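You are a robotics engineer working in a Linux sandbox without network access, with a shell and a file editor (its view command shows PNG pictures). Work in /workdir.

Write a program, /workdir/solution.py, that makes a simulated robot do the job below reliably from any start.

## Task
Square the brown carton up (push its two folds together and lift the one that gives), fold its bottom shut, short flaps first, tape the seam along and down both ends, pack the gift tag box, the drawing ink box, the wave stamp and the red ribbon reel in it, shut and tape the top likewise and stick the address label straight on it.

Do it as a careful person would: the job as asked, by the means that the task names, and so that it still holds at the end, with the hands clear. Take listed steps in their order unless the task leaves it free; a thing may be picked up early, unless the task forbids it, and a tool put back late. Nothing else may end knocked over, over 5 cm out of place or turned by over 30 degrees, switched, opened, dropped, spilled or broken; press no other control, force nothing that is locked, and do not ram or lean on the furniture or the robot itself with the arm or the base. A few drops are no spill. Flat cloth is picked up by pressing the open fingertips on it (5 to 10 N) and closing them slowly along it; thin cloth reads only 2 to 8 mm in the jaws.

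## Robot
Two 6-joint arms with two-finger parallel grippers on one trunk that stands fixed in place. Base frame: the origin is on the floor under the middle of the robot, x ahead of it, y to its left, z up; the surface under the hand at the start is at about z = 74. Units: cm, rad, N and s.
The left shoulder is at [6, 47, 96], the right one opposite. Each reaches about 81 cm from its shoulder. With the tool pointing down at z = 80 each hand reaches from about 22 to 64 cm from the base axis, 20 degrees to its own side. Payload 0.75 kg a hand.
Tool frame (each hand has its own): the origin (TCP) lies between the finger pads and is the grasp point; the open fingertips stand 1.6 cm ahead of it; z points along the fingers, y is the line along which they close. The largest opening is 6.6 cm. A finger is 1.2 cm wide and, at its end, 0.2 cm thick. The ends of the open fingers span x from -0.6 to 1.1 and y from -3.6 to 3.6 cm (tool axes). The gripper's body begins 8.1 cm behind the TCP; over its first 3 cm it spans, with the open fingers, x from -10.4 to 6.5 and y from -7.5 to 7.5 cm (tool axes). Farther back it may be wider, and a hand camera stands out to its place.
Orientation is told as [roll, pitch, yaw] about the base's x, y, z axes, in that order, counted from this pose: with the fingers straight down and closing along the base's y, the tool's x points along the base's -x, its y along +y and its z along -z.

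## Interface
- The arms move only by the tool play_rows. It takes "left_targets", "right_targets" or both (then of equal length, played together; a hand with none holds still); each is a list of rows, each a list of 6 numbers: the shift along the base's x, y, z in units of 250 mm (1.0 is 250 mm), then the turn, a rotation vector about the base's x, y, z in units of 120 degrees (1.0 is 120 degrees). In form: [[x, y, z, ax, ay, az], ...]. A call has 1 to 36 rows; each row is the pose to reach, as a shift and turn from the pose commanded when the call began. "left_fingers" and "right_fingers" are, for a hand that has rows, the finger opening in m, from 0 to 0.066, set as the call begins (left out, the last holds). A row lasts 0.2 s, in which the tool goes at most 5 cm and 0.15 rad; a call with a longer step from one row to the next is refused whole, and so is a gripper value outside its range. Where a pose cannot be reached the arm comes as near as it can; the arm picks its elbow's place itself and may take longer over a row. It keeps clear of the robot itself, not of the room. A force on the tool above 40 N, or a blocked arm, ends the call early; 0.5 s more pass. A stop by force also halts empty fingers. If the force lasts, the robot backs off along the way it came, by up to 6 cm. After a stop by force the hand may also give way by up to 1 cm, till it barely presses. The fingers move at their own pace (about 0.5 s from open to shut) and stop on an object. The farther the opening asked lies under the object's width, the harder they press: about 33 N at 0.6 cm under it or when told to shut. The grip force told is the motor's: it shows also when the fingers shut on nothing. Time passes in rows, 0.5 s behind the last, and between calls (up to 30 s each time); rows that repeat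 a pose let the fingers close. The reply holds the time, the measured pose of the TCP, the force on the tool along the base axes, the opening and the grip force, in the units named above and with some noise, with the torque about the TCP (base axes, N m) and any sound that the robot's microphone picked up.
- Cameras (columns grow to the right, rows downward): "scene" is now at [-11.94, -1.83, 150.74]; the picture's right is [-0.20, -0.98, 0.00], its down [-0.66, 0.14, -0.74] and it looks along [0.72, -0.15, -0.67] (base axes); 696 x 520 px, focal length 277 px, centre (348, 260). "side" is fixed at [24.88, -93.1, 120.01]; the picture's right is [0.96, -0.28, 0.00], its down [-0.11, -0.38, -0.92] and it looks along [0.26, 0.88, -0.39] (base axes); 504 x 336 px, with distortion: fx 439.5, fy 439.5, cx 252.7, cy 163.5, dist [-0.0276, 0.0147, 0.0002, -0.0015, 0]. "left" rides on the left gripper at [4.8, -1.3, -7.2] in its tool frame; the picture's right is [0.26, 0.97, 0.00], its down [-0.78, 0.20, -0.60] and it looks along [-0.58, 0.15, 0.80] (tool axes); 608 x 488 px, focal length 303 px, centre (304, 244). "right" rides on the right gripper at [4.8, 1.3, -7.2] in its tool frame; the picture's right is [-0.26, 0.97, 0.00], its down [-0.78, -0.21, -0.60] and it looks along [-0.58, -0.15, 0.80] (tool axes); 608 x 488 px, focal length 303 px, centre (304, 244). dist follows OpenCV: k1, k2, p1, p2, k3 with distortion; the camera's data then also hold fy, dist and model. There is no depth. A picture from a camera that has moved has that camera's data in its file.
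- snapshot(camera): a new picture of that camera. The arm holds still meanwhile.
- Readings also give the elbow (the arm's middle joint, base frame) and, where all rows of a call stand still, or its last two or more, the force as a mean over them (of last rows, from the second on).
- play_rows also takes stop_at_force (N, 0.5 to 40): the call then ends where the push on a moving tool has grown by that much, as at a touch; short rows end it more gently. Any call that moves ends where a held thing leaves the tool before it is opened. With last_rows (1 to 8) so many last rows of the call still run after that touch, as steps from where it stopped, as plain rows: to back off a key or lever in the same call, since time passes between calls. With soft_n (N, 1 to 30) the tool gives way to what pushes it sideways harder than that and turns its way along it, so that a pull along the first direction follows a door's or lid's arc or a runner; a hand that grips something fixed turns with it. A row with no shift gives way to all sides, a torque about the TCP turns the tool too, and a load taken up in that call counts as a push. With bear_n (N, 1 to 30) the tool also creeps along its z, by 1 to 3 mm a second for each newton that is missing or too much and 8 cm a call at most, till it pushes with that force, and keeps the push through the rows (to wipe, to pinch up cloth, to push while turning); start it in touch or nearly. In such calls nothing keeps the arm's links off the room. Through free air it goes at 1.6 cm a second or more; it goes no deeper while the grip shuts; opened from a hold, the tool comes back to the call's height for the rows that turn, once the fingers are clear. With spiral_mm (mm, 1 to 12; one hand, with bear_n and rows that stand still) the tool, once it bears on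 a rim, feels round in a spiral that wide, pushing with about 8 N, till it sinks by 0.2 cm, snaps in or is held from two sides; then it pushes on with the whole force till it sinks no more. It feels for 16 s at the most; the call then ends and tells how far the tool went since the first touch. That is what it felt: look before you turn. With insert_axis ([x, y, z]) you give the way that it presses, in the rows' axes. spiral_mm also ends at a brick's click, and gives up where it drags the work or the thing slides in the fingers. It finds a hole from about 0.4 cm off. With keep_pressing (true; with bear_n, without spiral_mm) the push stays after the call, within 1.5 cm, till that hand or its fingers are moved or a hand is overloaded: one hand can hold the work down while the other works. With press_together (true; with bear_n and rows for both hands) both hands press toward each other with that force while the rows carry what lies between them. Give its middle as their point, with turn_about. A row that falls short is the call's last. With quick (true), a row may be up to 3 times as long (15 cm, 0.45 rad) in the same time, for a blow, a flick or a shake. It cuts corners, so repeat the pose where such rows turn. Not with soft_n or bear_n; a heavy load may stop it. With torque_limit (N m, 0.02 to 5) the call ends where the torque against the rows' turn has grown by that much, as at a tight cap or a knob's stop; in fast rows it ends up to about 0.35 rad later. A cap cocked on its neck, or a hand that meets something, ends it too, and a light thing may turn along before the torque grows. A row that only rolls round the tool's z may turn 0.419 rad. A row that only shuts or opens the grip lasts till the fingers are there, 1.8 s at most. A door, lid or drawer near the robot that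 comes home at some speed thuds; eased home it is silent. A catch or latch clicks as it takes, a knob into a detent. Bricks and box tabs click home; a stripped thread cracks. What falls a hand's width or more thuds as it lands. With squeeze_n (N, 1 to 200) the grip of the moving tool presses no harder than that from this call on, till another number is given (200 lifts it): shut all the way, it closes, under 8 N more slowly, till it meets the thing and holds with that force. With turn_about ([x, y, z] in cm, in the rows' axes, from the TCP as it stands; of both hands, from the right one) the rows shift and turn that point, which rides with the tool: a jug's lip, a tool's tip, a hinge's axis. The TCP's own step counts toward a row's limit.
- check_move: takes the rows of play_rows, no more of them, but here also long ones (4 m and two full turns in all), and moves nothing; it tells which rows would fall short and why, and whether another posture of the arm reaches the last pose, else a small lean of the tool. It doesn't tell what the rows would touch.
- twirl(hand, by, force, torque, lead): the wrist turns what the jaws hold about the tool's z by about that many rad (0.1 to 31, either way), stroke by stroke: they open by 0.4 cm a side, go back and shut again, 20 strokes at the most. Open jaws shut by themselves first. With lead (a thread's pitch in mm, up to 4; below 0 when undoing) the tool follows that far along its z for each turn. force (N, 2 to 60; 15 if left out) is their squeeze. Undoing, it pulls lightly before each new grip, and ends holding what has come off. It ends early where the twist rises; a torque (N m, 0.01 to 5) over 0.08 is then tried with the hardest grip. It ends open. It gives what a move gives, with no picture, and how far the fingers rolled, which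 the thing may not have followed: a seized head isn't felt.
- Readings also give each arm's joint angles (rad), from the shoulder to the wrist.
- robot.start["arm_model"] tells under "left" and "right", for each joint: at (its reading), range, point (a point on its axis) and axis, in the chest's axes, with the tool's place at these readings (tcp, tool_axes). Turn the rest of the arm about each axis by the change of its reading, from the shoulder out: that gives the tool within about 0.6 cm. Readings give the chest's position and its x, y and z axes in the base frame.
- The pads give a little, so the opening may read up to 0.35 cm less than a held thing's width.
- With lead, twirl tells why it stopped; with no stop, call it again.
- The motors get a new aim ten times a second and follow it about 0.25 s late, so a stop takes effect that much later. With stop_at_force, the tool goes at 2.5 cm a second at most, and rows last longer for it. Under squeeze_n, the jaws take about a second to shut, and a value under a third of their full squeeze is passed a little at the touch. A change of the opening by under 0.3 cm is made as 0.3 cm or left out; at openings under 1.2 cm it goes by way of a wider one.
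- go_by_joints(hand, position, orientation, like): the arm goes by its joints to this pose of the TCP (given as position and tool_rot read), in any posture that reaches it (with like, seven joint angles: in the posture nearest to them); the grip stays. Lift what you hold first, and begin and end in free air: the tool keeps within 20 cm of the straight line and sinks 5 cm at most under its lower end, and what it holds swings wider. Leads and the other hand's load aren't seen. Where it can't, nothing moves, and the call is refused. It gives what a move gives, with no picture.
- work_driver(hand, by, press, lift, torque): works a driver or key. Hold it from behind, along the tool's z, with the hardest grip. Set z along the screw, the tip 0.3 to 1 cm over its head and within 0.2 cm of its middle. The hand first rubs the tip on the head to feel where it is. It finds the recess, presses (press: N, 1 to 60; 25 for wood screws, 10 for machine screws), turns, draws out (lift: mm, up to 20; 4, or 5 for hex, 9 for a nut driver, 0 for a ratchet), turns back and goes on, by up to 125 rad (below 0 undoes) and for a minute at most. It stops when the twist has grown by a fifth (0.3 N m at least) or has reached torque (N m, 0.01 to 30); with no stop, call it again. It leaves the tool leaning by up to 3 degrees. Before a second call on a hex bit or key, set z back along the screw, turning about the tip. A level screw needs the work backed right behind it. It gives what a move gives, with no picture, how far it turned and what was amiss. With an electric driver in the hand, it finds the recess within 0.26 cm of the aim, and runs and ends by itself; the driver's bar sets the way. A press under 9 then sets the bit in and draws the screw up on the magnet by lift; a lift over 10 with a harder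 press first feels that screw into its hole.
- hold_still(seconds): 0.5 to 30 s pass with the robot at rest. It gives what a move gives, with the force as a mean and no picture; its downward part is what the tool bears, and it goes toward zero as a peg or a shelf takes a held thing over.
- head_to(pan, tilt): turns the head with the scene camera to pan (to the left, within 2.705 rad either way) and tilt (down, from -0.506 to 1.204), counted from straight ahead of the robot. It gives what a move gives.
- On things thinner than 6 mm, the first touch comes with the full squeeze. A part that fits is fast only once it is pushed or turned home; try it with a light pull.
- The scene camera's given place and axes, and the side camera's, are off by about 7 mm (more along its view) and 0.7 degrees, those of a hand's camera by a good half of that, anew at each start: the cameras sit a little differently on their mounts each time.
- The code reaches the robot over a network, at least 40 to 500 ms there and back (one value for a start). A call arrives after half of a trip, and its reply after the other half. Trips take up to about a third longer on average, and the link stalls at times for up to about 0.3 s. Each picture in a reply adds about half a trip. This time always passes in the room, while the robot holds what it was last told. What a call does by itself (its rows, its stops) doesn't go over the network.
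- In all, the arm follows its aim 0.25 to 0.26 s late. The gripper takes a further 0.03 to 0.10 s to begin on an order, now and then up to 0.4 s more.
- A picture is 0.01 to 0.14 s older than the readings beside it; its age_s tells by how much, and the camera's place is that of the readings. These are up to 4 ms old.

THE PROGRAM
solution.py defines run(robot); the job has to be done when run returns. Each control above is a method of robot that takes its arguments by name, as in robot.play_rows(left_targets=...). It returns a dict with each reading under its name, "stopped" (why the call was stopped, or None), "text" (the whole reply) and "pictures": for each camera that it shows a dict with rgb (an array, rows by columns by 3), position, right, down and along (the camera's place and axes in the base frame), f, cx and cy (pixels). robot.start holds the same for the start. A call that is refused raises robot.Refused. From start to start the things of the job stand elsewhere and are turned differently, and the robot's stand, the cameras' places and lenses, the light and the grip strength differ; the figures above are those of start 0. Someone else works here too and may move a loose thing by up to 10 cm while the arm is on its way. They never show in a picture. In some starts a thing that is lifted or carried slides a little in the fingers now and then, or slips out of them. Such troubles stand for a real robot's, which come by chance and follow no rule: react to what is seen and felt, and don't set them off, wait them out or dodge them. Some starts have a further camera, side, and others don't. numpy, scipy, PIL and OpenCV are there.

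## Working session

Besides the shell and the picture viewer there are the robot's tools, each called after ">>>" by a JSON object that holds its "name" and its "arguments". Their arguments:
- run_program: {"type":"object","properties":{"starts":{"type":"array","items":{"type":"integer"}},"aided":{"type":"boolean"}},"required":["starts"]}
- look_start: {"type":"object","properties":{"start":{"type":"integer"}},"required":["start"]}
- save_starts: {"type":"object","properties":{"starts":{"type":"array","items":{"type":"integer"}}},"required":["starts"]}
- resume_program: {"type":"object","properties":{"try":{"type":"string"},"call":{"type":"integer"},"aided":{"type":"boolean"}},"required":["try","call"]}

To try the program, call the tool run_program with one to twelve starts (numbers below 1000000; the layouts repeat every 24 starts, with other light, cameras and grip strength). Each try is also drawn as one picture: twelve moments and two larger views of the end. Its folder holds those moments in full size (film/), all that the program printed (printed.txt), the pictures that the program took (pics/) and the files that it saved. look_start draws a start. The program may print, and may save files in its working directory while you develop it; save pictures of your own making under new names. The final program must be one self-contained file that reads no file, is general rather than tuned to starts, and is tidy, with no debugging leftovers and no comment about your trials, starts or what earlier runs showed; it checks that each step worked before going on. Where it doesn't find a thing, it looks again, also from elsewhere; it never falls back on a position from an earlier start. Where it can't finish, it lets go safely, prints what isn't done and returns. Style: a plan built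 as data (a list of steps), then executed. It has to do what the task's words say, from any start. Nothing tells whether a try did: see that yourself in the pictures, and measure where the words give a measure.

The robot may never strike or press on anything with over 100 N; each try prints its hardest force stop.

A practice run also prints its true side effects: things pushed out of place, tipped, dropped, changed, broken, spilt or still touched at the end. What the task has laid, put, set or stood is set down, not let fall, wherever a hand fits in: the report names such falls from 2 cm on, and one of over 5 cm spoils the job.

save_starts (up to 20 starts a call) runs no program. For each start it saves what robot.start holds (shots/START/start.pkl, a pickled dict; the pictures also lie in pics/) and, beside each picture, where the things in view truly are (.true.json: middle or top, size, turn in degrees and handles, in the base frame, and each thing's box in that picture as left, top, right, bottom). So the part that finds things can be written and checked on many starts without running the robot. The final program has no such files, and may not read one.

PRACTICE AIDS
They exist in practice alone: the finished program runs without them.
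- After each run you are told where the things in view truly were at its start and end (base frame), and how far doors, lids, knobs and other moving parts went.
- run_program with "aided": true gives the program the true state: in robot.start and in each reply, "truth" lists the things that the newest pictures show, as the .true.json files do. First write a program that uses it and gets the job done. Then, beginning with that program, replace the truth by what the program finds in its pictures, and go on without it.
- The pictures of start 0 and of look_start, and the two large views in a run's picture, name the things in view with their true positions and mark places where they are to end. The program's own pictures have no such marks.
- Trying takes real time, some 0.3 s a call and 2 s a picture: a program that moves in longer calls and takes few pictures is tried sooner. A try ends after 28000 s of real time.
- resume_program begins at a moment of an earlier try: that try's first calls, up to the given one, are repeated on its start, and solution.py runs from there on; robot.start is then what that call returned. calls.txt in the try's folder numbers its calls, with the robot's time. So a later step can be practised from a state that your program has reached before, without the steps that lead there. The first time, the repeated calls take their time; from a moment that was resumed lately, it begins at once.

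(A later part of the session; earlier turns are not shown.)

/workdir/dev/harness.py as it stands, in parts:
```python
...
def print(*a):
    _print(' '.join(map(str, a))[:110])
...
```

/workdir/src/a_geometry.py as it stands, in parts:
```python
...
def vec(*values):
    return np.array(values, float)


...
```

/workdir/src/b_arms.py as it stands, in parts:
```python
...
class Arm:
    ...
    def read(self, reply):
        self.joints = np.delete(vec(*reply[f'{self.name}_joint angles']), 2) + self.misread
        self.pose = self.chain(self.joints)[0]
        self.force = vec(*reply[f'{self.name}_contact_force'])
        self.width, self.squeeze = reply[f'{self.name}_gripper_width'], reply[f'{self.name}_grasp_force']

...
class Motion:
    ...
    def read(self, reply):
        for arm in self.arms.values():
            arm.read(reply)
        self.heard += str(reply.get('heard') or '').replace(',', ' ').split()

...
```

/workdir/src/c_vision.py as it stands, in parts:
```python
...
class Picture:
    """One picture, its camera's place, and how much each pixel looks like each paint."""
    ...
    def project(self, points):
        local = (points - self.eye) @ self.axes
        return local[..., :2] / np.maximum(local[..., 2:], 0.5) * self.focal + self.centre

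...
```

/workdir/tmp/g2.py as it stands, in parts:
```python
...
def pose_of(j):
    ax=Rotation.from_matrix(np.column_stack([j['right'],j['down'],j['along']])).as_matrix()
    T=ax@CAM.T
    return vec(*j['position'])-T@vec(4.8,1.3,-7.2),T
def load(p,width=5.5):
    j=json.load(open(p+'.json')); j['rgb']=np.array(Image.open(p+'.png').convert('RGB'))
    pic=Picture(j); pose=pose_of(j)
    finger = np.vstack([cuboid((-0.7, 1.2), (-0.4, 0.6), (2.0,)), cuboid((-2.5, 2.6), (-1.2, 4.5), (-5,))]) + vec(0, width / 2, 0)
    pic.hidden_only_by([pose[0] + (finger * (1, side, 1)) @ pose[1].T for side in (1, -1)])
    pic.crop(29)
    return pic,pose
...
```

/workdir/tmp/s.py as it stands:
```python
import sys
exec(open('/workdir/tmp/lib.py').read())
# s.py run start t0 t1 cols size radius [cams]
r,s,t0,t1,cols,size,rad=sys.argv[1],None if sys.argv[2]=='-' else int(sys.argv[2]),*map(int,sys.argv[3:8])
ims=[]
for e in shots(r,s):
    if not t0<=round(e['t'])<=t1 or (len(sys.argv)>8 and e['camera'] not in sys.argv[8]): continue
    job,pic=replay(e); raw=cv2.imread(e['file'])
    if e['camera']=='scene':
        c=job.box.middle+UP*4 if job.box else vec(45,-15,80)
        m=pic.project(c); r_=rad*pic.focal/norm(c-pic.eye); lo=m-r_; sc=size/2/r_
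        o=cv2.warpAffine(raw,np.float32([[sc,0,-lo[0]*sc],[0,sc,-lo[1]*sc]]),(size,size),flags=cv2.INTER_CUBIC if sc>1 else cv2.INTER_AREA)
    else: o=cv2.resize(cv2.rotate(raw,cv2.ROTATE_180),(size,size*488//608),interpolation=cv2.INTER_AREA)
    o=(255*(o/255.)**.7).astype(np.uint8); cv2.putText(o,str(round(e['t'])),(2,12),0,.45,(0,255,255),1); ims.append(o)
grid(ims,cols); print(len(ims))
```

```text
truly, at the start (base frame, cm): brown carton middle [48.0, -14.0, 74.2], turned -90.0 degrees; gift tag box middle [38.0, 5.5, 75.5], turned -86.0 degrees; brown carton inside top [43.5, -14.0, 81.3], turned -90.0 degrees; drawing ink box middle [35.8, 15.1, 76.7], turned -130.0 degrees; wave stamp middle [50.8, 0.7, 75.3], turned 8.0 degrees; red ribbon reel middle [51.4, 12.3, 75.2], turned 149.0 degrees; address label middle [60.5, 9.0, 81.5], turned -90.0 degrees; brown carton left bottom flap middle [39.8, -11.0, 74.8], turned to 0.0 degrees (shut 90.0, open 0.0); brown carton front bottom flap middle [39.4, -14.0, 74.2], turned to 0.0 degrees (shut 90.0, open 0.0); brown carton back bottom flap middle [39.4, -28.0, 75.1], turned to 0.0 degrees (shut 90.0, open 0.0); brown carton left wall middle [48.0, -11.0, 74.8], turned to 2.0 degrees (shut 90.0, open 0.0); brown carton right bottom flap middle [39.8, -31.0, 74.4], turned to -0.0 degrees (shut 90.0, open 0.0); brown carton back wall middle [48.0, -28.0, 75.1], turned to 178.0 degrees (shut 90.0, open 0.0); brown carton right wall middle [48.0, -31.0, 74.4], turned to 2.0 degrees (shut 90.0, open 0.0); brown carton left top flap middle [56.2, -11.0, 74.8], turned to 0.0 degrees (shut 90.0, open 0.0); brown carton front top flap middle [56.6, -14.0, 74.2], turned to 0.0 degrees (shut 90.0, open 0.0)
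truly, at the end (base frame, cm): gift tag box middle [35.9, -13.4, 76.2], turned 61.0 degrees; brown carton inside top [42.3, -16.1, 74.8], turned -29.0 degrees; drawing ink box middle [44.1, -12.5, 77.1], turned -120.0 degrees; wave stamp middle [46.1, -20.8, 76.1], turned -123.0 degrees; red ribbon reel middle [40.6, -18.6, 75.7], turned -90.0 degrees; address label middle [43.8, -15.0, 84.5], turned -120.0 degrees; blue tape gun middle [51.5, -49.7, 76.9], turned 12.0 degrees; brown carton back top flap middle [41.0, -19.5, 84.3], turned to 89.9 degrees (shut 90.0, open 0.0); brown carton back wall middle [39.2, -22.6, 79.2], turned to 92.2 degrees (shut 90.0, open 0.0); brown carton right top flap middle [48.2, -19.5, 83.9], turned to 90.0 degrees (shut 90.0, open 0.0); brown carton right wall middle [51.4, -21.2, 79.2], turned to 87.8 degrees (shut 90.0, open 0.0); brown carton left top flap middle [36.8, -12.8, 83.9], turned to 90.0 degrees (shut 90.0, open 0.0); brown carton back bottom flap middle [41.0, -19.5, 74.2], turned to 90.0 degrees (shut 90.0, open 0.0); brown carton front top flap middle [44.1, -12.9, 84.3], turned to 90.3 degrees (shut 90.0, open 0.0)
truly, parts that move: brown carton left bottom flap turns from 90 (shut) to 0 (open) degrees: 0 at the start, 0 to 155.1 on the way, 89.7 at the end; brown carton front bottom flap turns from 90 (shut) to 0 (open) degrees: 0 at the start, -0.5 to 90.4 on the way, 90 at the end; brown carton back bottom flap turns from 90 (shut) to 0 (open) degrees: 0 at the start, -1.4 to 90.4 on the way, 90 at the end; brown carton left wall turns from 90 (shut) to 0 (open) degrees: 2 at the start, 2 to 135 on the way, 87.8 at the end; brown carton right bottom flap turns from 90 (shut) to 0 (open) degrees: -0 at the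 start, -0 to 154.2 on the way, 89.7 at the end; brown carton back wall turns from 90 (shut) to 0 (open) degrees: 178 at the start, 45 to 178 on the way, 92.2 at the end; brown carton right wall turns from 90 (shut) to 0 (open) degrees: 2 at the start, 2 to 135 on the way, 87.8 at the end; brown carton left top flap turns from 90 (shut) to 0 (open) degrees: 0 at the start, 0 to 149.9 on the way, 90 at the end
All steps are done.

start 1022: the program ran to its end; ended at 1915 s after 1025 calls; force stops 0; side effects: none; picture: runs/097_start1022/film.png
truly, at the start (base frame, cm): brown carton middle [51.8, -22.5, 74.2], turned -113.0 degrees; gift tag box middle [42.3, -2.1, 75.5], turned 14.0 degrees; brown carton inside top [47.7, -20.8, 81.3], turned -113.0 degrees; drawing ink box middle [43.5, 6.9, 76.7], turned -70.0 degrees; wave stamp middle [52.9, -3.4, 75.3], turned -51.0 degrees; red ribbon reel middle [55.6, 9.9, 75.2], turned -4.0 degrees; address label middle [65.1, 8.4, 81.5], turned -102.0 degrees; brown carton back wall middle [46.5, -35.4, 75.1], turned to 178.0 degrees (shut 90.0, open 0.0); brown carton back bottom flap middle [38.5, -32.1, 75.1], turned to 0.0 degrees (shut 90.0, open 0.0); brown carton back top flap middle [54.4, -38.7, 75.1], turned to 0.0 degrees (shut 90.0, open 0.0); brown carton right bottom flap middle [37.7, -35.0, 74.4], turned to -0.0 degrees (shut 90.0, open 0.0); brown carton left wall middle [53.0, -19.7, 74.8], turned to 2.0 degrees (shut 90.0, open 0.0); brown carton front bottom flap middle [43.8, -19.2, 74.2], turned to 0.0 degrees (shut 90.0, open 0.0); brown carton front top flap middle [59.8, -25.8, 74.2], turned to 0.0 degrees (shut 90.0, open 0.0); brown carton left bottom flap middle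 [45.4, -16.6, 74.8], turned to 0.0 degrees (shut 90.0, open 0.0); brown carton left top flap middle [60.6, -22.9, 74.8], turned to 0.0 degrees (shut 90.0, open 0.0)
truly, at the end (base frame, cm): brown carton middle [47.0, -9.9, 79.2], turned -29.0 degrees; gift tag box middle [38.6, -14.0, 76.2], turned -117.0 degrees; brown carton inside top [43.6, -16.2, 74.8], turned -29.0 degrees; drawing ink box middle [46.3, -12.3, 77.1], turned -29.0 degrees; wave stamp middle [46.7, -20.4, 76.1], turned 60.0 degrees; red ribbon reel middle [42.2, -18.7, 75.5], turned 127.0 degrees; address label middle [45.1, -14.5, 84.6], turned -118.0 degrees; blue tape gun middle [54.4, -57.9, 76.9], turned 13.0 degrees; brown carton back wall middle [40.5, -22.7, 79.2], turned to 91.8 degrees (shut 90.0, open 0.0); brown carton back top flap middle [42.2, -19.6, 84.3], turned to 89.9 degrees (shut 90.0, open 0.0); brown carton right top flap middle [49.5, -19.6, 83.9], turned to 90.7 degrees (shut 90.0, open 0.0); brown carton right wall middle [52.7, -21.3, 79.2], turned to 88.2 degrees (shut 90.0, open 0.0); brown carton left top flap middle [38.0, -13.1, 83.9], turned to 90.0 degrees (shut 90.0, open 0.0); brown carton back bottom flap middle [42.2, -19.6, 74.2], turned to 90.0 degrees (shut 90.0, open 0.0); brown carton front top flap middle [45.3, -13.1, 84.3], turned to 90.3 degrees (shut 90.0, open 0.0)
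truly, parts that move: brown carton back wall turns from 90 (shut) to 0 (open) degrees: 178 at the start, 45 to 178 on the way, 91.8 at the end; brown carton back bottom flap turns from 90 (shut) to 0 (open) degrees: 0 at the start, -1.4 to 90.5 on the way, 90 at the end; brown carton back top flap turns from 90 (shut) to 0 (open) degrees: 0 at the start, -65.7 to 90.4 on the way, 89.9 at the end; brown carton right bottom flap turns from 90 (shut) to 0 (open) degrees: -0 at the start, -0 to 153.3 on the way, 89.7 at the end; brown carton left wall turns from 90 (shut) to 0 (open) degrees: 2 at the start, 2 to 135 on the way, 88.2 at the end; brown carton front bottom flap turns from 90 (shut) to 0 (open) degrees: 0 at the start, -1.6 to 90.4 on the way, 90 at the end; brown carton front top flap turns from 90 (shut) to 0 (open) degrees: 0 at the start, -70.5 to 90.4 on the way, 90.3 at the end; brown carton left bottom flap turns from 90 (shut) to 0 (open) degrees: 0 at the start, 0 to 157.6 on the way, 89.7 at the end
All steps are done.

start 1023: the program ran to its end; ended at 1516 s after 993 calls; force stops 0; side effects: none; picture: runs/097_start1023/film.png
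truly, at the start (base frame, cm): brown carton middle [48.0, -14.0, 74.2], turned -90.0 degrees; gift tag box middle [38.0, 5.5, 75.5], turned -86.0 degrees; brown carton inside top [43.5, -14.0, 81.3], turned -90.0 degrees; drawing ink box middle [35.2, 16.0, 76.7], turned -173.0 degrees; wave stamp middle [45.4, 3.5, 75.3], turned -100.0 degrees; red ribbon reel middle [51.3, 18.0, 75.2], turned 17.0 degrees; address label middle [60.5, 9.0, 81.5], turned -90.0 degrees; brown carton back bottom flap middle [39.4, -28.0, 75.1], turned to 0.0 degrees (shut 90.0, open 0.0); brown carton front bottom flap middle [39.4, -14.0, 74.2], turned to 0.0 degrees (shut 90.0, open 0.0); brown carton right bottom flap middle [39.8, -31.0, 74.4], turned to -0.0 degrees (shut 90.0, open 0.0); brown carton left bottom flap middle [39.8, -11.0, 74.8], turned to 0.0 degrees (shut 90.0, open 0.0); brown carton back wall middle [48.0, -28.0, 75.1], turned to 178.0 degrees (shut 90.0, open 0.0); brown carton right wall middle [48.0, -31.0, 74.4], turned to 2.0 degrees (shut 90.0, open 0.0); brown carton left wall middle [48.0, -11.0, 74.8], turned to 2.0 degrees (shut 90.0, open 0.0); brown carton back top flap middle [56.6, -28.0, 75.1], turned to 0.0 degrees (shut 90.0, open 0.0); brown carton front top flap middle [56.6, -14.0, 74.2], turned to 0.0 degrees (shut 90.0, open 0.0)
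truly, at the end (base frame, cm): brown carton middle [46.4, -9.7, 79.2], turned -29.0 degrees; gift tag box middle [37.6, -13.6, 76.2], turned 63.0 degrees; brown carton inside top [42.9, -16.0, 74.8], turned -29.0 degrees; drawing ink box middle [45.1, -12.2, 77.1], turned 151.0 degrees; wave stamp middle [46.1, -19.8, 76.1], turned 60.0 degrees; red ribbon reel middle [41.0, -18.8, 75.7], turned 180.0 degrees; address label middle [44.5, -14.2, 84.6], turned -119.0 degrees; blue tape gun middle [51.2, -49.7, 76.9], turned 11.0 degrees; brown carton back wall middle [39.7, -22.4, 79.2], turned to 91.1 degrees (shut 90.0, open 0.0); brown carton back top flap middle [41.4, -19.3, 84.3], turned to 89.9 degrees (shut 90.0, open 0.0); brown carton right top flap middle [48.8, -19.3, 83.9], turned to 90.0 degrees (shut 90.0, open 0.0); brown carton right wall middle [52.0, -21.0, 79.2], turned to 88.9 degrees (shut 90.0, open 0.0); brown carton left top flap middle [37.3, -12.8, 83.9], turned to 90.0 degrees (shut 90.0, open 0.0); brown carton back bottom flap middle [41.4, -19.3, 74.2], turned to 90.0 degrees (shut 90.0, open 0.0); brown carton front top flap middle [44.7, -12.9, 84.3], turned to 90.3 degrees (shut 90.0, open 0.0)
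truly, parts that move: brown carton back bottom flap turns from 90 (shut) to 0 (open) degrees: 0 at the start, -1.4 to 90.5 on the way, 90 at the end; brown carton front bottom flap turns from 90 (shut) to 0 (open) degrees: 0 at the start, 0 to 90.4 on the way, 90 at the end; brown carton right bottom flap turns from 90 (shut) to 0 (open) degrees: -0 at the start, -0 to 155.9 on the way, 89.7 at the end; brown carton left bottom flap turns from 90 (shut) to 0 (open) degrees: 0 at the start, 0 to 149.8 on the way, 89.7 at the end; brown carton back wall turns from 90 (shut) to 0 (open) degrees: 178 at the start, 45 to 178 on the way, 91.1 at the end; brown carton right wall turns from 90 (shut) to 0 (open) degrees: 2 at the start, 2 to 135 on the way, 88.9 at the end; brown carton left wall turns from 90 (shut) to 0 (open) degrees: 2 at the start, 2 to 135 on the way, 88.9 at the end; brown carton back top flap turns from 90 (shut) to 0 (open) degrees: 0 at the start, -64.1 to 90.4 on the way, 89.9 at the end
All steps are done.
```

```bash
cd /workdir; cat > tmp/audit.py <<'E'
import sys, glob, json, numpy as np
sys.path.insert(0,'tmp')
from g2 import *
from PIL import ImageDraw
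run=sys.argv[1]; ds=sorted(glob.glob(f'runs/{run}_*'))
num=lambda p:int(p.split('/')[-1].split('_')[0])
def crop(p,centre,W,H,r):
    j=json.load(open(p[:-4]+'.json')); im=Image.open(p).convert('RGB'); j['rgb']=np.array(im); pic=Picture(j)
    c=pic.project(centre); r=j['f']/277*r
    return im.crop((c[0]-r,c[1]-r*H/W,c[0]+r,c[1]+r*H/W)).resize((W,H),Image.LANCZOS)
W,H=260,280
A=Image.new('RGB',(6*W,4*H)); B=Image.new('RGB',(6*W,4*230))
for i,d in enumerate(ds):
    scenes=sorted(glob.glob(d+'/pics/*_scene.png'),key=num)
    far=[]
    for p in sorted(glob.glob(d+'/pics/*_right.png'),key=num):
        pose=pose_of(json.load(open(p[:-4]+'.json')))
        if pose[0][0]>47 and -32<pose[0][1]<-14 and 86<pose[0][2]<99 and pose[1][0,2]<-0.05 and num(p)>300: far.append(p)
    print(d[5:],[num(p) for p in far])
    if not far: continue
    zs=[pose_of(json.load(open(p[:-4]+'.json')))[0][2] for p in far]
    bot=[p for p,z in zip(far,zs) if z>93][-1:]; top=[p for p,z in zip(far,zs) if z<=93][-1:]
    for k,ps in enumerate((bot,top)):
        if not ps: continue
        im=Image.open(ps[0]).convert('RGB').resize((W,208)); ImageDraw.Draw(im).text((4,4),f'{d[14:]} {"bottom top".split()[k]} far end',fill='cyan')
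        B.paste(im,((i%6)*W,(i//6*2+k)*230))
    b=[p for p in scenes if num(p)<num(bot[0])][-1]
    for k,(p,c) in enumerate(((b,vec(43,-9,85)),(scenes[-1],vec(42,-16,81)))):
        im=crop(p,c,W,H,52); ImageDraw.Draw(im).text((4,4),f'{d[14:]} {"bottom end".split()[k]}',fill='cyan')
        A.paste(im,((i%6)*W,(i//6*2+k)*H))
A.save('tmp/A.png'); B.save('tmp/B.png')
E
python3 tmp/audit.py 097
```

```text
097_start1012 [549, 956]
097_start1013 [588, 1008]
097_start1014 [537, 936]
097_start1015 [504, 914]
097_start1016 [508, 913]
097_start1017 [504, 901]
097_start1018 [528, 971]
097_start1019 [559, 972]
097_start1020 [573, 984]
097_start1021 [541, 945]
097_start1022 [551, 974]
097_start1023 [522, 935]
```

View /workdir/tmp/A.png

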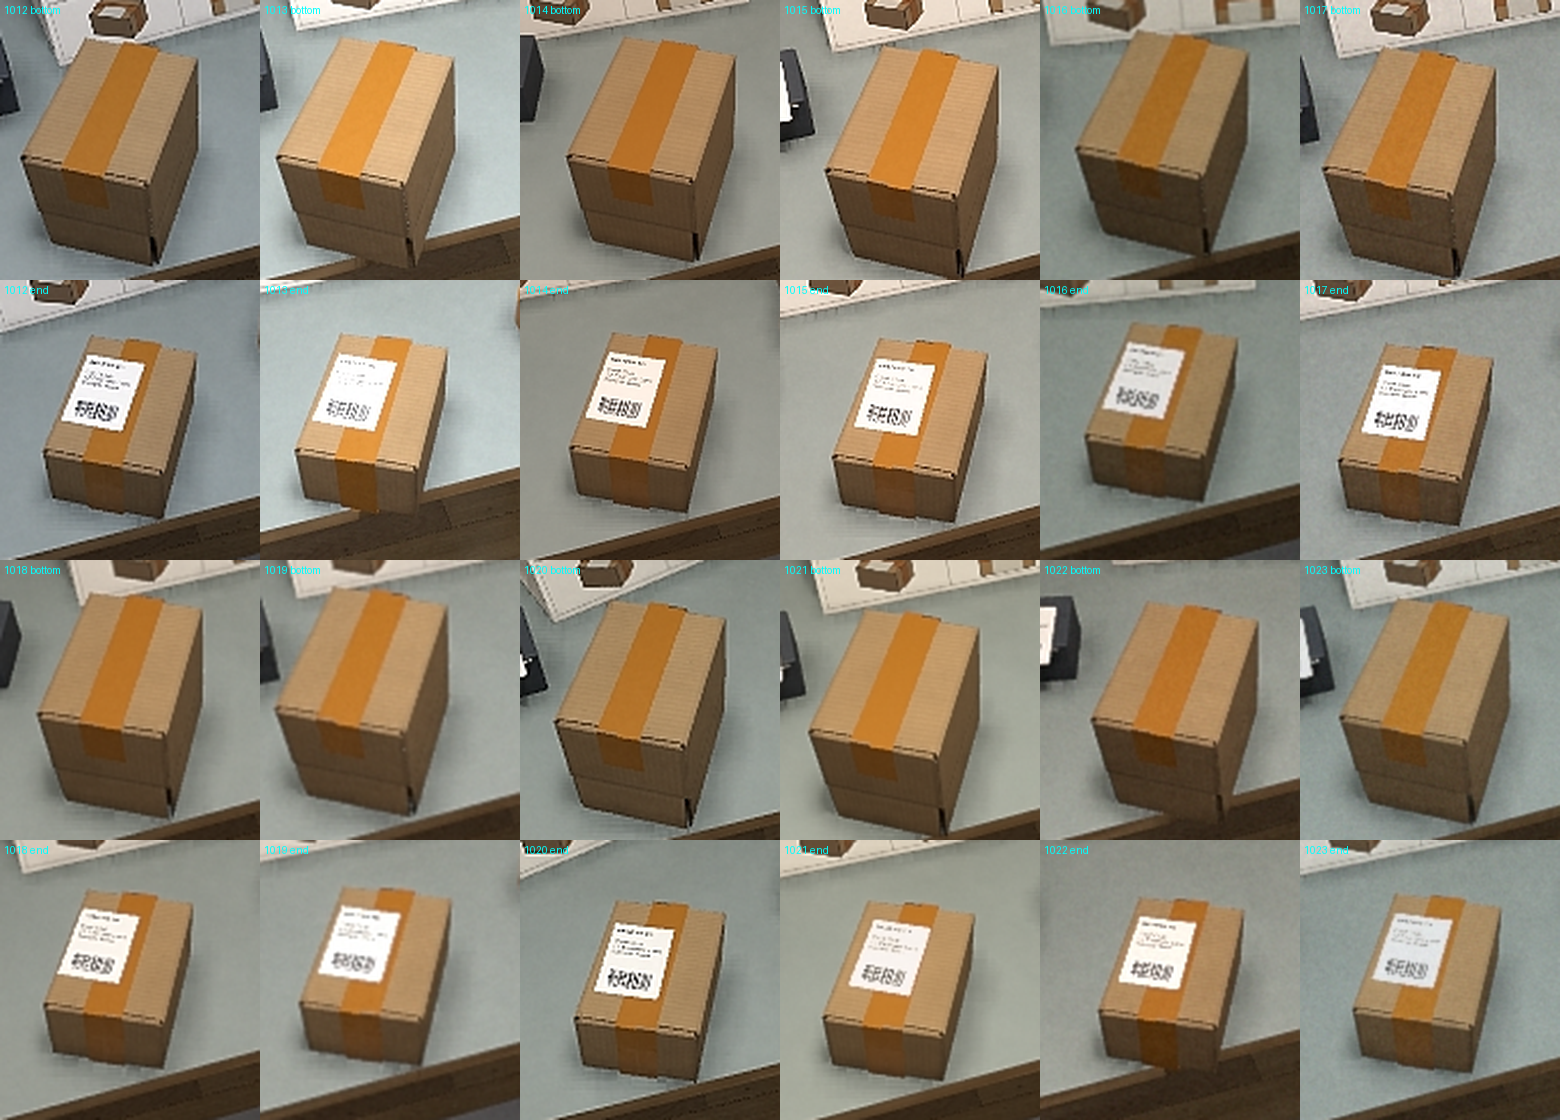

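View /workdir/tmp/B.png

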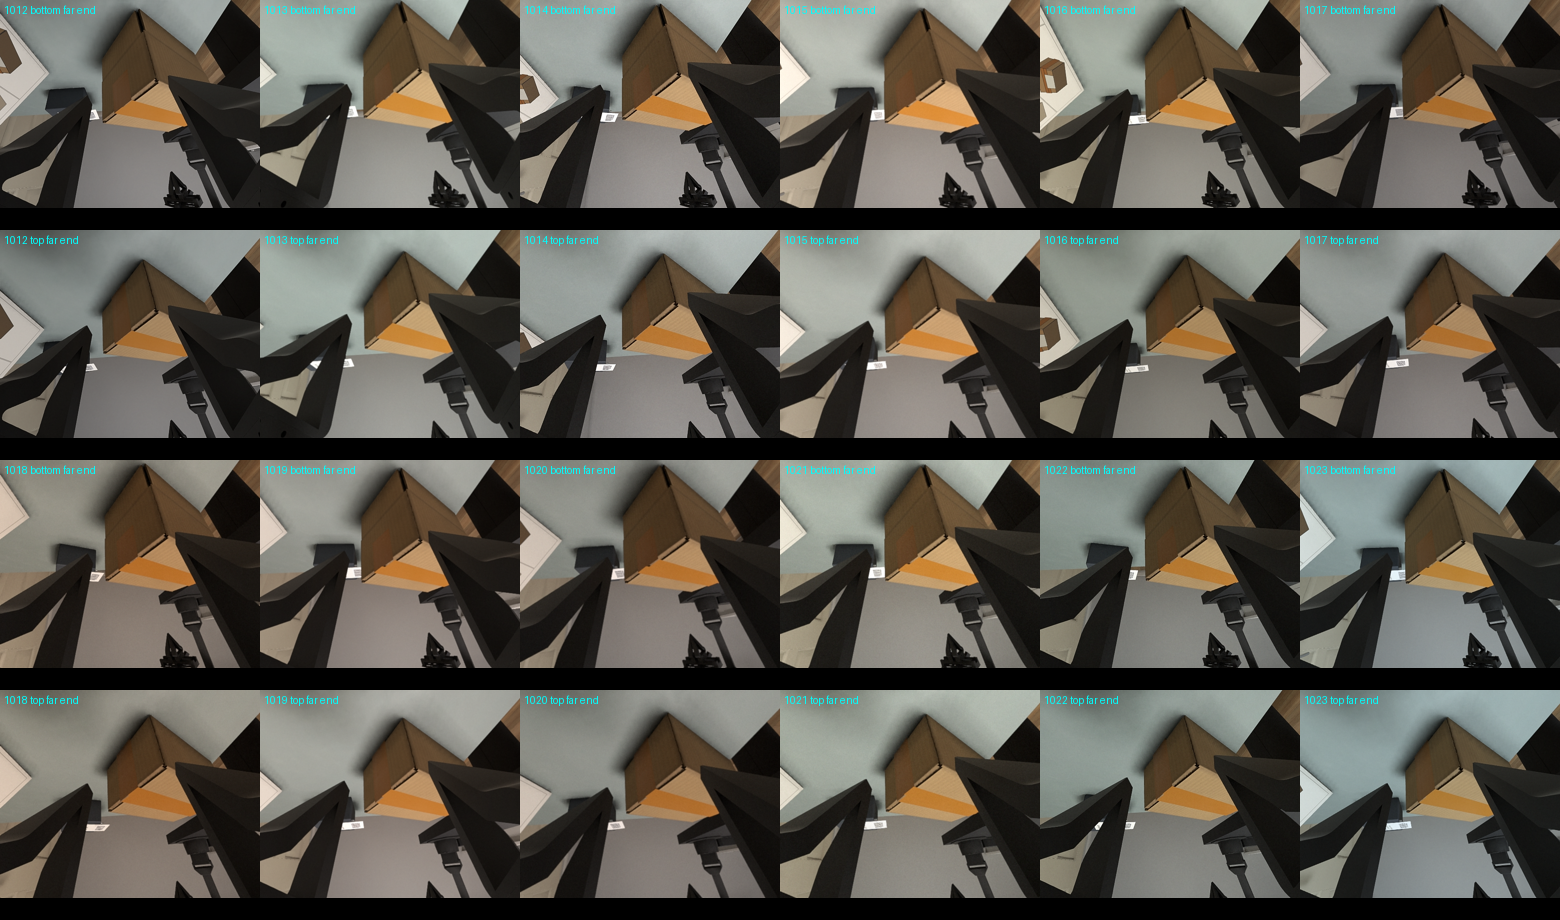

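```bash
cd /workdir; python3 - <<'E'
import re
s=open('tmp/audit.py').read()
s=s.replace("im=Image.open(ps[0]).convert('RGB').resize((W,208));","a=cv2.GaussianBlur(np.array(Image.open(ps[0]).convert('RGB').crop((210,20,460,300))).astype(np.float32),(0,0),1.5); g=np.log((a[...,0]+2)/(a[...,1]+2)); m=np.median(g[90:150,90:130]); im=Image.fromarray((np.clip((g-m+0.1)/0.3,0,1)*255).astype('uint8')).convert('RGB').resize((W,230));")
open('tmp/audit.py','w').write(s)
E
python3 tmp/audit.py 097 >/dev/null
```

```text
(no output)
```

View /workdir/tmp/B.png

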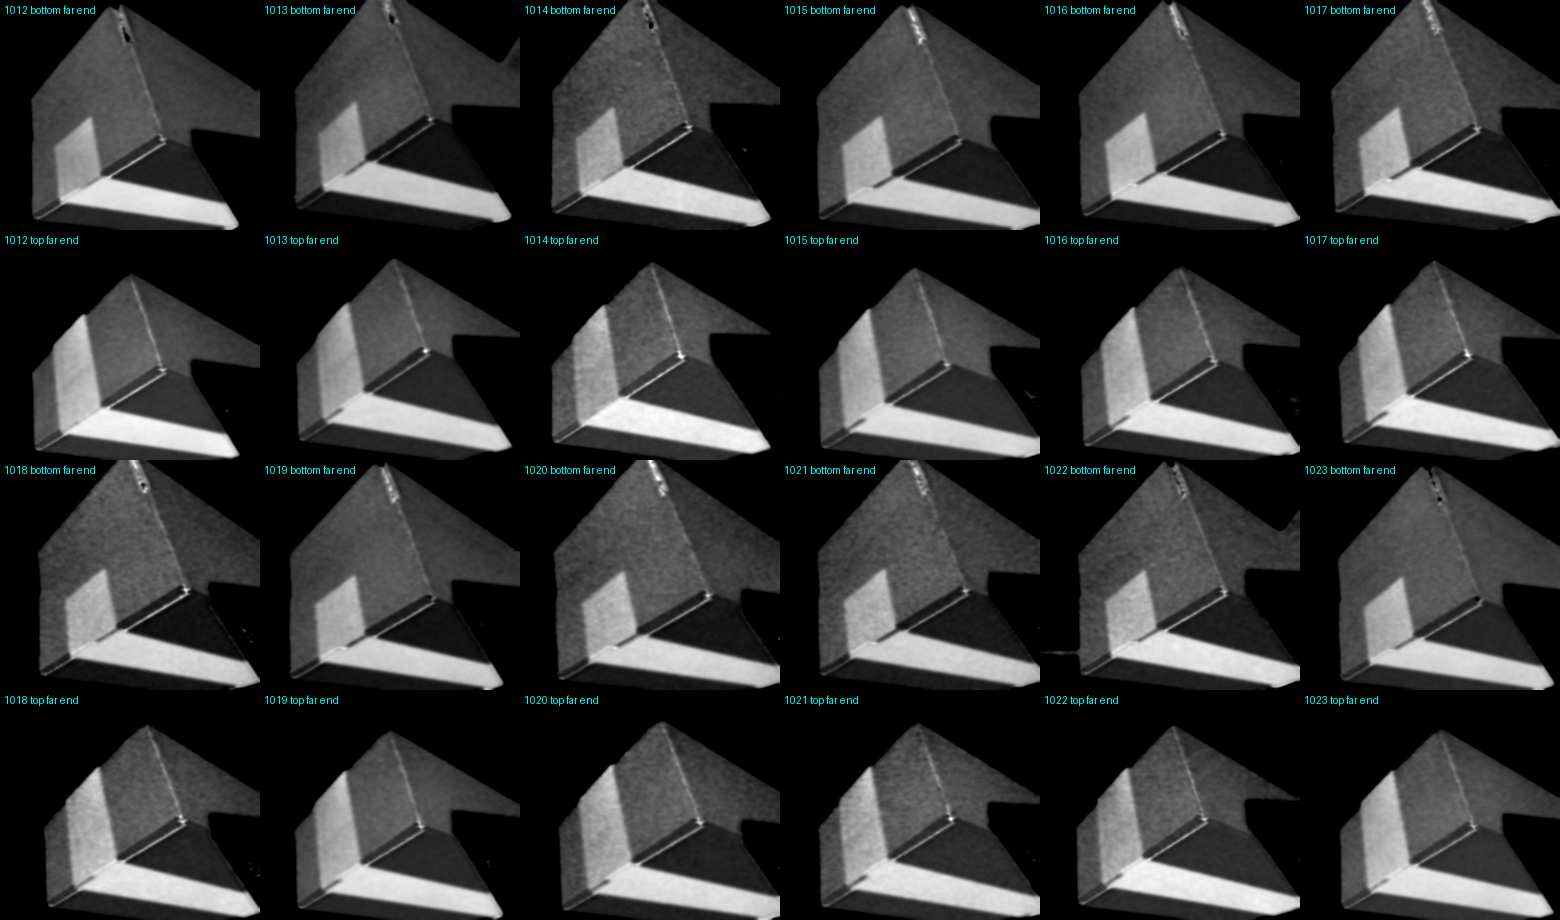

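```bash
cd /workdir; cmp solution.py dev/old/final_097.py && echo same; head -32 solution.py; grep -n "log(\|truth\|open(\|pickle\|print(\| ti(\|tg(\|tc()\|arms('" solution.py; grep -n -i "trial\|start [0-9]\|earlier\|runs\b\|debug\|todo" solution.py | cut -c1-140
```

```text
same
"""Square up, fold, tape, pack, shut and label a carton with two arms.

Lengths are in cm and forces in N.  Headings, tilts and flap angles are in degrees, joint angles in rad.
"""
import itertools
import math
import re
from dataclasses import dataclass, field, replace

import cv2
import numpy as np
from scipy.spatial.transform import Rotation

# ---------------------------------------------------------------- geometry

UP = np.array([0.0, 0.0, 1.0])
NONE = np.zeros(3)
TABLE = 74.0
TOOL_DOWN = np.diag([-1.0, 1.0, -1.0])
TIP = 1.6


class Trouble(Exception):
    """A step did not go as planned."""


def vec(*values):
    return np.array(values, float)


def norm(v):
    return float(np.linalg.norm(v))
507:        logs = np.log(self.rgb + 8)
1600:def push_open(job):
1654:        bend(job, push_open(job))
2603:        print(f'Trouble in "{what}": {trouble}')
2615:            print('Not done:', '; '.join(what for what, *_ in plan[number:]))
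2617:    print('All steps are done.')
609:        trial = guess + np.eye(len(guess))[2] * turn
610:        parts, score, area = shape(trial), 0, 0
624:            trial[:2] += (vec(row, col) - (score.shape[0] - 1) / 2) * cell
625:            best = (score[row, col] / max(area, 1), trial)
```

>>> {"name": "run_program", "arguments": {"starts": [1024,1025,1026,1027,1028,1029,1030,1031,1032,1033,1034,1035]}}

```text
start 1024: the program ran to its end; ended at 1743 s after 1054 calls; force stops 0; side effects: none; picture: runs/098_start1024/film.png
truly, at the start (base frame, cm): brown carton middle [44.0, -8.9, 74.2], turned -96.0 degrees; gift tag box middle [31.6, 12.9, 75.5], turned 161.0 degrees; brown carton inside top [39.6, -8.4, 81.3], turned -96.0 degrees; drawing ink box middle [32.4, 22.5, 76.7], turned 101.0 degrees; wave stamp middle [42.7, 10.4, 75.3], turned 177.0 degrees; red ribbon reel middle [43.6, 17.3, 75.2], turned -77.0 degrees; address label middle [53.5, 11.9, 81.5], turned -104.0 degrees; label feeder middle [56.1, 11.3, 77.7], turned -104.0 degrees; brown carton back bottom flap middle [33.9, -21.8, 75.1], turned to 0.0 degrees (shut 90.0, open 0.0); brown carton front bottom flap middle [35.4, -7.9, 74.2], turned to 0.0 degrees (shut 90.0, open 0.0); brown carton left bottom flap middle [36.1, -5.0, 74.8], turned to 0.0 degrees (shut 90.0, open 0.0); brown carton back wall middle [42.5, -22.8, 75.1], turned to 178.0 degrees (shut 90.0, open 0.0); brown carton left wall middle [44.3, -5.9, 74.8], turned to 2.0 degrees (shut 90.0, open 0.0); brown carton back top flap middle [51.1, -23.7, 75.1], turned to 0.0 degrees (shut 90.0, open 0.0); brown carton left top flap middle [52.5, -6.8, 74.8], turned to 0.0 degrees (shut 90.0, open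 0.0); brown carton front top flap middle [52.6, -9.8, 74.2], turned to 0.0 degrees (shut 90.0, open 0.0)
truly, at the end (base frame, cm): brown carton middle [46.4, -9.5, 79.2], turned -29.0 degrees; gift tag box middle [36.7, -13.4, 76.2], turned -120.0 degrees; brown carton inside top [42.9, -15.8, 74.8], turned -29.0 degrees; drawing ink box middle [45.2, -11.9, 77.1], turned -30.0 degrees; wave stamp middle [47.1, -20.0, 76.1], turned -122.0 degrees; red ribbon reel middle [41.6, -18.0, 75.5], turned 90.0 degrees; address label middle [44.6, -14.0, 84.6], turned -119.0 degrees; blue tape gun middle [50.6, -45.8, 76.9], turned 20.0 degrees; brown carton back wall middle [39.9, -22.3, 79.2], turned to 92.0 degrees (shut 90.0, open 0.0); brown carton back top flap middle [41.6, -19.2, 84.3], turned to 89.9 degrees (shut 90.0, open 0.0); label feeder middle [56.0, 11.3, 77.7], turned -104.0 degrees; brown carton right top flap middle [48.9, -19.2, 83.9], turned to 90.0 degrees (shut 90.0, open 0.0); brown carton right wall middle [52.1, -20.8, 79.2], turned to 88.0 degrees (shut 90.0, open 0.0); brown carton left top flap middle [37.4, -12.6, 83.9], turned to 90.0 degrees (shut 90.0, open 0.0); brown carton back bottom flap middle [41.6, -19.2, 74.2], turned to 90.0 degrees (shut 90.0, open 0.0); brown carton front top flap middle [44.7, -12.6, 84.3], turned to 90.3 degrees (shut 90.0, open 0.0)
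truly, parts that move: brown carton back bottom flap turns from 90 (shut) to 0 (open) degrees: 0 at the start, -1.4 to 90.4 on the way, 90 at the end; brown carton front bottom flap turns from 90 (shut) to 0 (open) degrees: 0 at the start, 0 to 90.4 on the way, 90 at the end; brown carton left bottom flap turns from 90 (shut) to 0 (open) degrees: 0 at the start, 0 to 154.1 on the way, 89.7 at the end; brown carton back wall turns from 90 (shut) to 0 (open) degrees: 178 at the start, 45 to 178 on the way, 92 at the end; brown carton left wall turns from 90 (shut) to 0 (open) degrees: 2 at the start, 2 to 135 on the way, 88 at the end; brown carton back top flap turns from 90 (shut) to 0 (open) degrees: 0 at the start, -67.1 to 90.4 on the way, 89.9 at the end; brown carton left top flap turns from 90 (shut) to 0 (open) degrees: 0 at the start, 0 to 149.8 on the way, 90 at the end; brown carton front top flap turns from 90 (shut) to 0 (open) degrees: 0 at the start, -70.3 to 90.4 on the way, 90.3 at the end
All steps are done.

start 1025: the program ran to its end; ended at 1532 s after 1029 calls; force stops 0; side effects: none; picture: runs/098_start1025/film.png
truly, at the start (base frame, cm): gift tag box middle [40.4, 1.4, 75.5], turned -178.0 degrees; brown carton inside top [47.2, -12.2, 81.3], turned -87.0 degrees; drawing ink box middle [38.9, 9.8, 76.7], turned -134.0 degrees; wave stamp middle [52.9, 5.8, 75.3], turned -27.0 degrees; red ribbon reel middle [52.4, 24.0, 75.2], turned 52.0 degrees; address label middle [65.5, 14.0, 81.5], turned -90.0 degrees; brown carton front bottom flap middle [43.1, -12.4, 74.2], turned to 0.0 degrees (shut 90.0, open 0.0); brown carton left bottom flap middle [43.3, -9.4, 74.8], turned to 0.0 degrees (shut 90.0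, open 0.0); brown carton back bottom flap middle [43.9, -26.4, 75.1], turned to 0.0 degrees (shut 90.0, open 0.0); brown carton right bottom flap middle [44.4, -29.4, 74.4], turned to -0.0 degrees (shut 90.0, open 0.0); brown carton left wall middle [51.5, -8.9, 74.8], turned to 2.0 degrees (shut 90.0, open 0.0); brown carton back wall middle [52.5, -25.9, 75.1], turned to 178.0 degrees (shut 90.0, open 0.0); brown carton right wall middle [52.7, -28.9, 74.4], turned to 2.0 degrees (shut 90.0, open 0.0); brown carton left top flap middle [59.7, -8.4, 74.8], turned to 0.0 degrees (shut 90.0, open 0.0); brown carton front top flap middle [60.3, -11.4, 74.2], turned to 0.0 degrees (shut 90.0, open 0.0); brown carton back top flap middle [61.1, -25.4, 75.1], turned to 0.0 degrees (shut 90.0, open 0.0)
truly, at the end (base frame, cm): brown carton middle [47.4, -9.9, 79.2], turned -29.0 degrees; gift tag box middle [38.0, -13.6, 76.2], turned 62.0 degrees; brown carton inside top [44.0, -16.2, 74.8], turned -29.0 degrees; drawing ink box middle [46.5, -12.4, 77.1], turned -119.0 degrees; wave stamp middle [48.1, -21.0, 76.1], turned 57.0 degrees; red ribbon reel middle [43.1, -18.3, 75.5], turned -167.0 degrees; address label middle [45.7, -14.0, 84.5], turned -119.0 degrees; blue tape gun middle [57.0, -44.1, 76.9], turned 15.0 degrees; brown carton back wall middle [40.5, -22.5, 79.2], turned to 90.0 degrees (shut 90.0, open 0.0); brown carton back top flap middle [42.2, -19.4, 84.3], turned to 89.8 degrees (shut 90.0, open 0.0); brown carton right top flap middle [49.8, -19.4, 83.9], turned to 90.0 degrees (shut 90.0, open 0.0); brown carton right wall middle [52.9, -21.1, 79.2], turned to 90.0 degrees (shut 90.0, open 0.0); brown carton left top flap middle [38.2, -13.1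, 83.9], turned to 90.0 degrees (shut 90.0, open 0.0); brown carton back bottom flap middle [42.2, -19.4, 74.2], turned to 90.0 degrees (shut 90.0, open 0.0); brown carton front top flap middle [45.7, -13.1, 84.3], turned to 90.3 degrees (shut 90.0, open 0.0)
truly, parts that move: brown carton front bottom flap turns from 90 (shut) to 0 (open) degrees: 0 at the start, -0.8 to 90.4 on the way, 90 at the end; brown carton left bottom flap turns from 90 (shut) to 0 (open) degrees: 0 at the start, 0 to 148.2 on the way, 89.7 at the end; brown carton back bottom flap turns from 90 (shut) to 0 (open) degrees: 0 at the start, -1.4 to 90.4 on the way, 90 at the end; brown carton right bottom flap turns from 90 (shut) to 0 (open) degrees: -0 at the start, -0 to 154.3 on the way, 89.7 at the end; brown carton left wall turns from 90 (shut) to 0 (open) degrees: 2 at the start, 2 to 135 on the way, 90 at the end; brown carton back wall turns from 90 (shut) to 0 (open) degrees: 178 at the start, 45 to 178 on the way, 90 at the end; brown carton right wall turns from 90 (shut) to 0 (open) degrees: 2 at the start, 2 to 135 on the way, 90 at the end; brown carton left top flap turns from 90 (shut) to 0 (open) degrees: 0 at the start, 0 to 149.9 on the way, 90 at the end
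All steps are done.

start 1026: the program ran to its end; ended at 1541 s after 981 calls; force stops 0; side effects: none; picture: runs/098_start1026/film.png
truly, at the start (base frame, cm): brown carton middle [48.0, -14.0, 74.2], turned -90.0 degrees; gift tag box middle [38.8, 1.8, 75.5], turned 51.0 degrees; brown carton inside top [43.5, -14.0, 81.3], turned -90.0 degrees; drawing ink box middle [34.3, 15.7, 76.7], turned 127.0 degrees; wave stamp middle [48.0, 4.0, 75.3], turned -95.0 degrees; red ribbon reel middle [45.3, 16.0, 75.2], turned 54.0 degrees; address label middle [60.5, 9.0, 81.5], turned -90.0 degrees; brown carton back bottom flap middle [39.4, -28.0, 75.1], turned to 0.0 degrees (shut 90.0, open 0.0); brown carton back wall middle [48.0, -28.0, 75.1], turned to 178.0 degrees (shut 90.0, open 0.0); brown carton front bottom flap middle [39.4, -14.0, 74.2], turned to 0.0 degrees (shut 90.0, open 0.0); brown carton left bottom flap middle [39.8, -11.0, 74.8], turned to 0.0 degrees (shut 90.0, open 0.0); brown carton left wall middle [48.0, -11.0, 74.8], turned to 2.0 degrees (shut 90.0, open 0.0); brown carton back top flap middle [56.6, -28.0, 75.1], turned to 0.0 degrees (shut 90.0, open 0.0); brown carton front top flap middle [56.6, -14.0, 74.2], turned to 0.0 degrees (shut 90.0, open 0.0); brown carton left top flap middle [56.2, -11.0, 74.8], turned to 0.0 degrees (shut 90.0, open 0.0); blue tape gun middle [51.4, -49.3, 76.9], turned 5.0 degrees
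truly, at the end (base frame, cm): brown carton middle [46.3, -10.2, 79.2], turned -31.0 degrees; gift tag box middle [36.8, -13.1, 76.2], turned -120.0 degrees; brown carton inside top [42.6, -16.3, 74.8], turned -31.0 degrees; drawing ink box middle [44.9, -12.5, 77.1], turned 59.0 degrees; wave stamp middle [46.7, -21.3, 76.1], turned 57.0 degrees; red ribbon reel middle [41.1, -18.9, 75.5], turned -137.0 degrees; address label middle [44.0, -14.3, 84.6], turned -119.0 degrees; blue tape gun middle [51.3, -49.8, 76.9], turned 10.0 degrees; brown carton back top flap middle [41.2, -19.7, 84.3], turned to 89.9 degrees (shut 90.0, open 0.0); brown carton back wall middle [39.4, -22.8, 79.2], turned to 92.1 degrees (shut 90.0, open 0.0); brown carton right top flap middle [48.5, -19.9, 83.9], turned to 90.0 degrees (shut 90.0, open 0.0); brown carton right wall middle [51.6, -21.7, 79.2], turned to 87.9 degrees (shut 90.0, open 0.0); brown carton left top flap middle [37.2, -13.0, 83.9], turned to 90.0 degrees (shut 90.0, open 0.0); brown carton back bottom flap middle [41.2, -19.7, 74.2], turned to 90.0 degrees (shut 90.0, open 0.0); brown carton front top flap middle [44.5, -13.2, 84.3], turned to 90.3 degrees (shut 90.0, open 0.0)
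truly, parts that move: brown carton back bottom flap turns from 90 (shut) to 0 (open) degrees: 0 at the start, -1.4 to 90.4 on the way, 90 at the end; brown carton back wall turns from 90 (shut) to 0 (open) degrees: 178 at the start, 45 to 178 on the way, 92.1 at the end; brown carton front bottom flap turns from 90 (shut) to 0 (open) degrees: 0 at the start, 0 to 90.4 on the way, 90 at the end; brown carton left bottom flap turns from 90 (shut) to 0 (open) degrees: 0 at the start, 0 to 150.8 on the way, 89.7 at the end; brown carton left wall turns from 90 (shut) to 0 (open) degrees: 2 at the start, 2 to 135 on the way, 87.9 at the end; brown carton back top flap turns from 90 (shut) to 0 (open) degrees: 0 at the start, -62.6 to 90.4 on the way, 89.9 at the end; brown carton front top flap turns from 90 (shut) to 0 (open) degrees: 0 at the start, -67.3 to 90.4 on the way, 90.3 at the end; brown carton left top flap turns from 90 (shut) to 0 (open) degrees: 0 at the start, 0 to 150 on the way, 90 at the end
All steps are done.

start 1027: the program ran to its end; ended at 1857 s after 1054 calls; force stops 0; side effects: none; picture: runs/098_start1027/film.png
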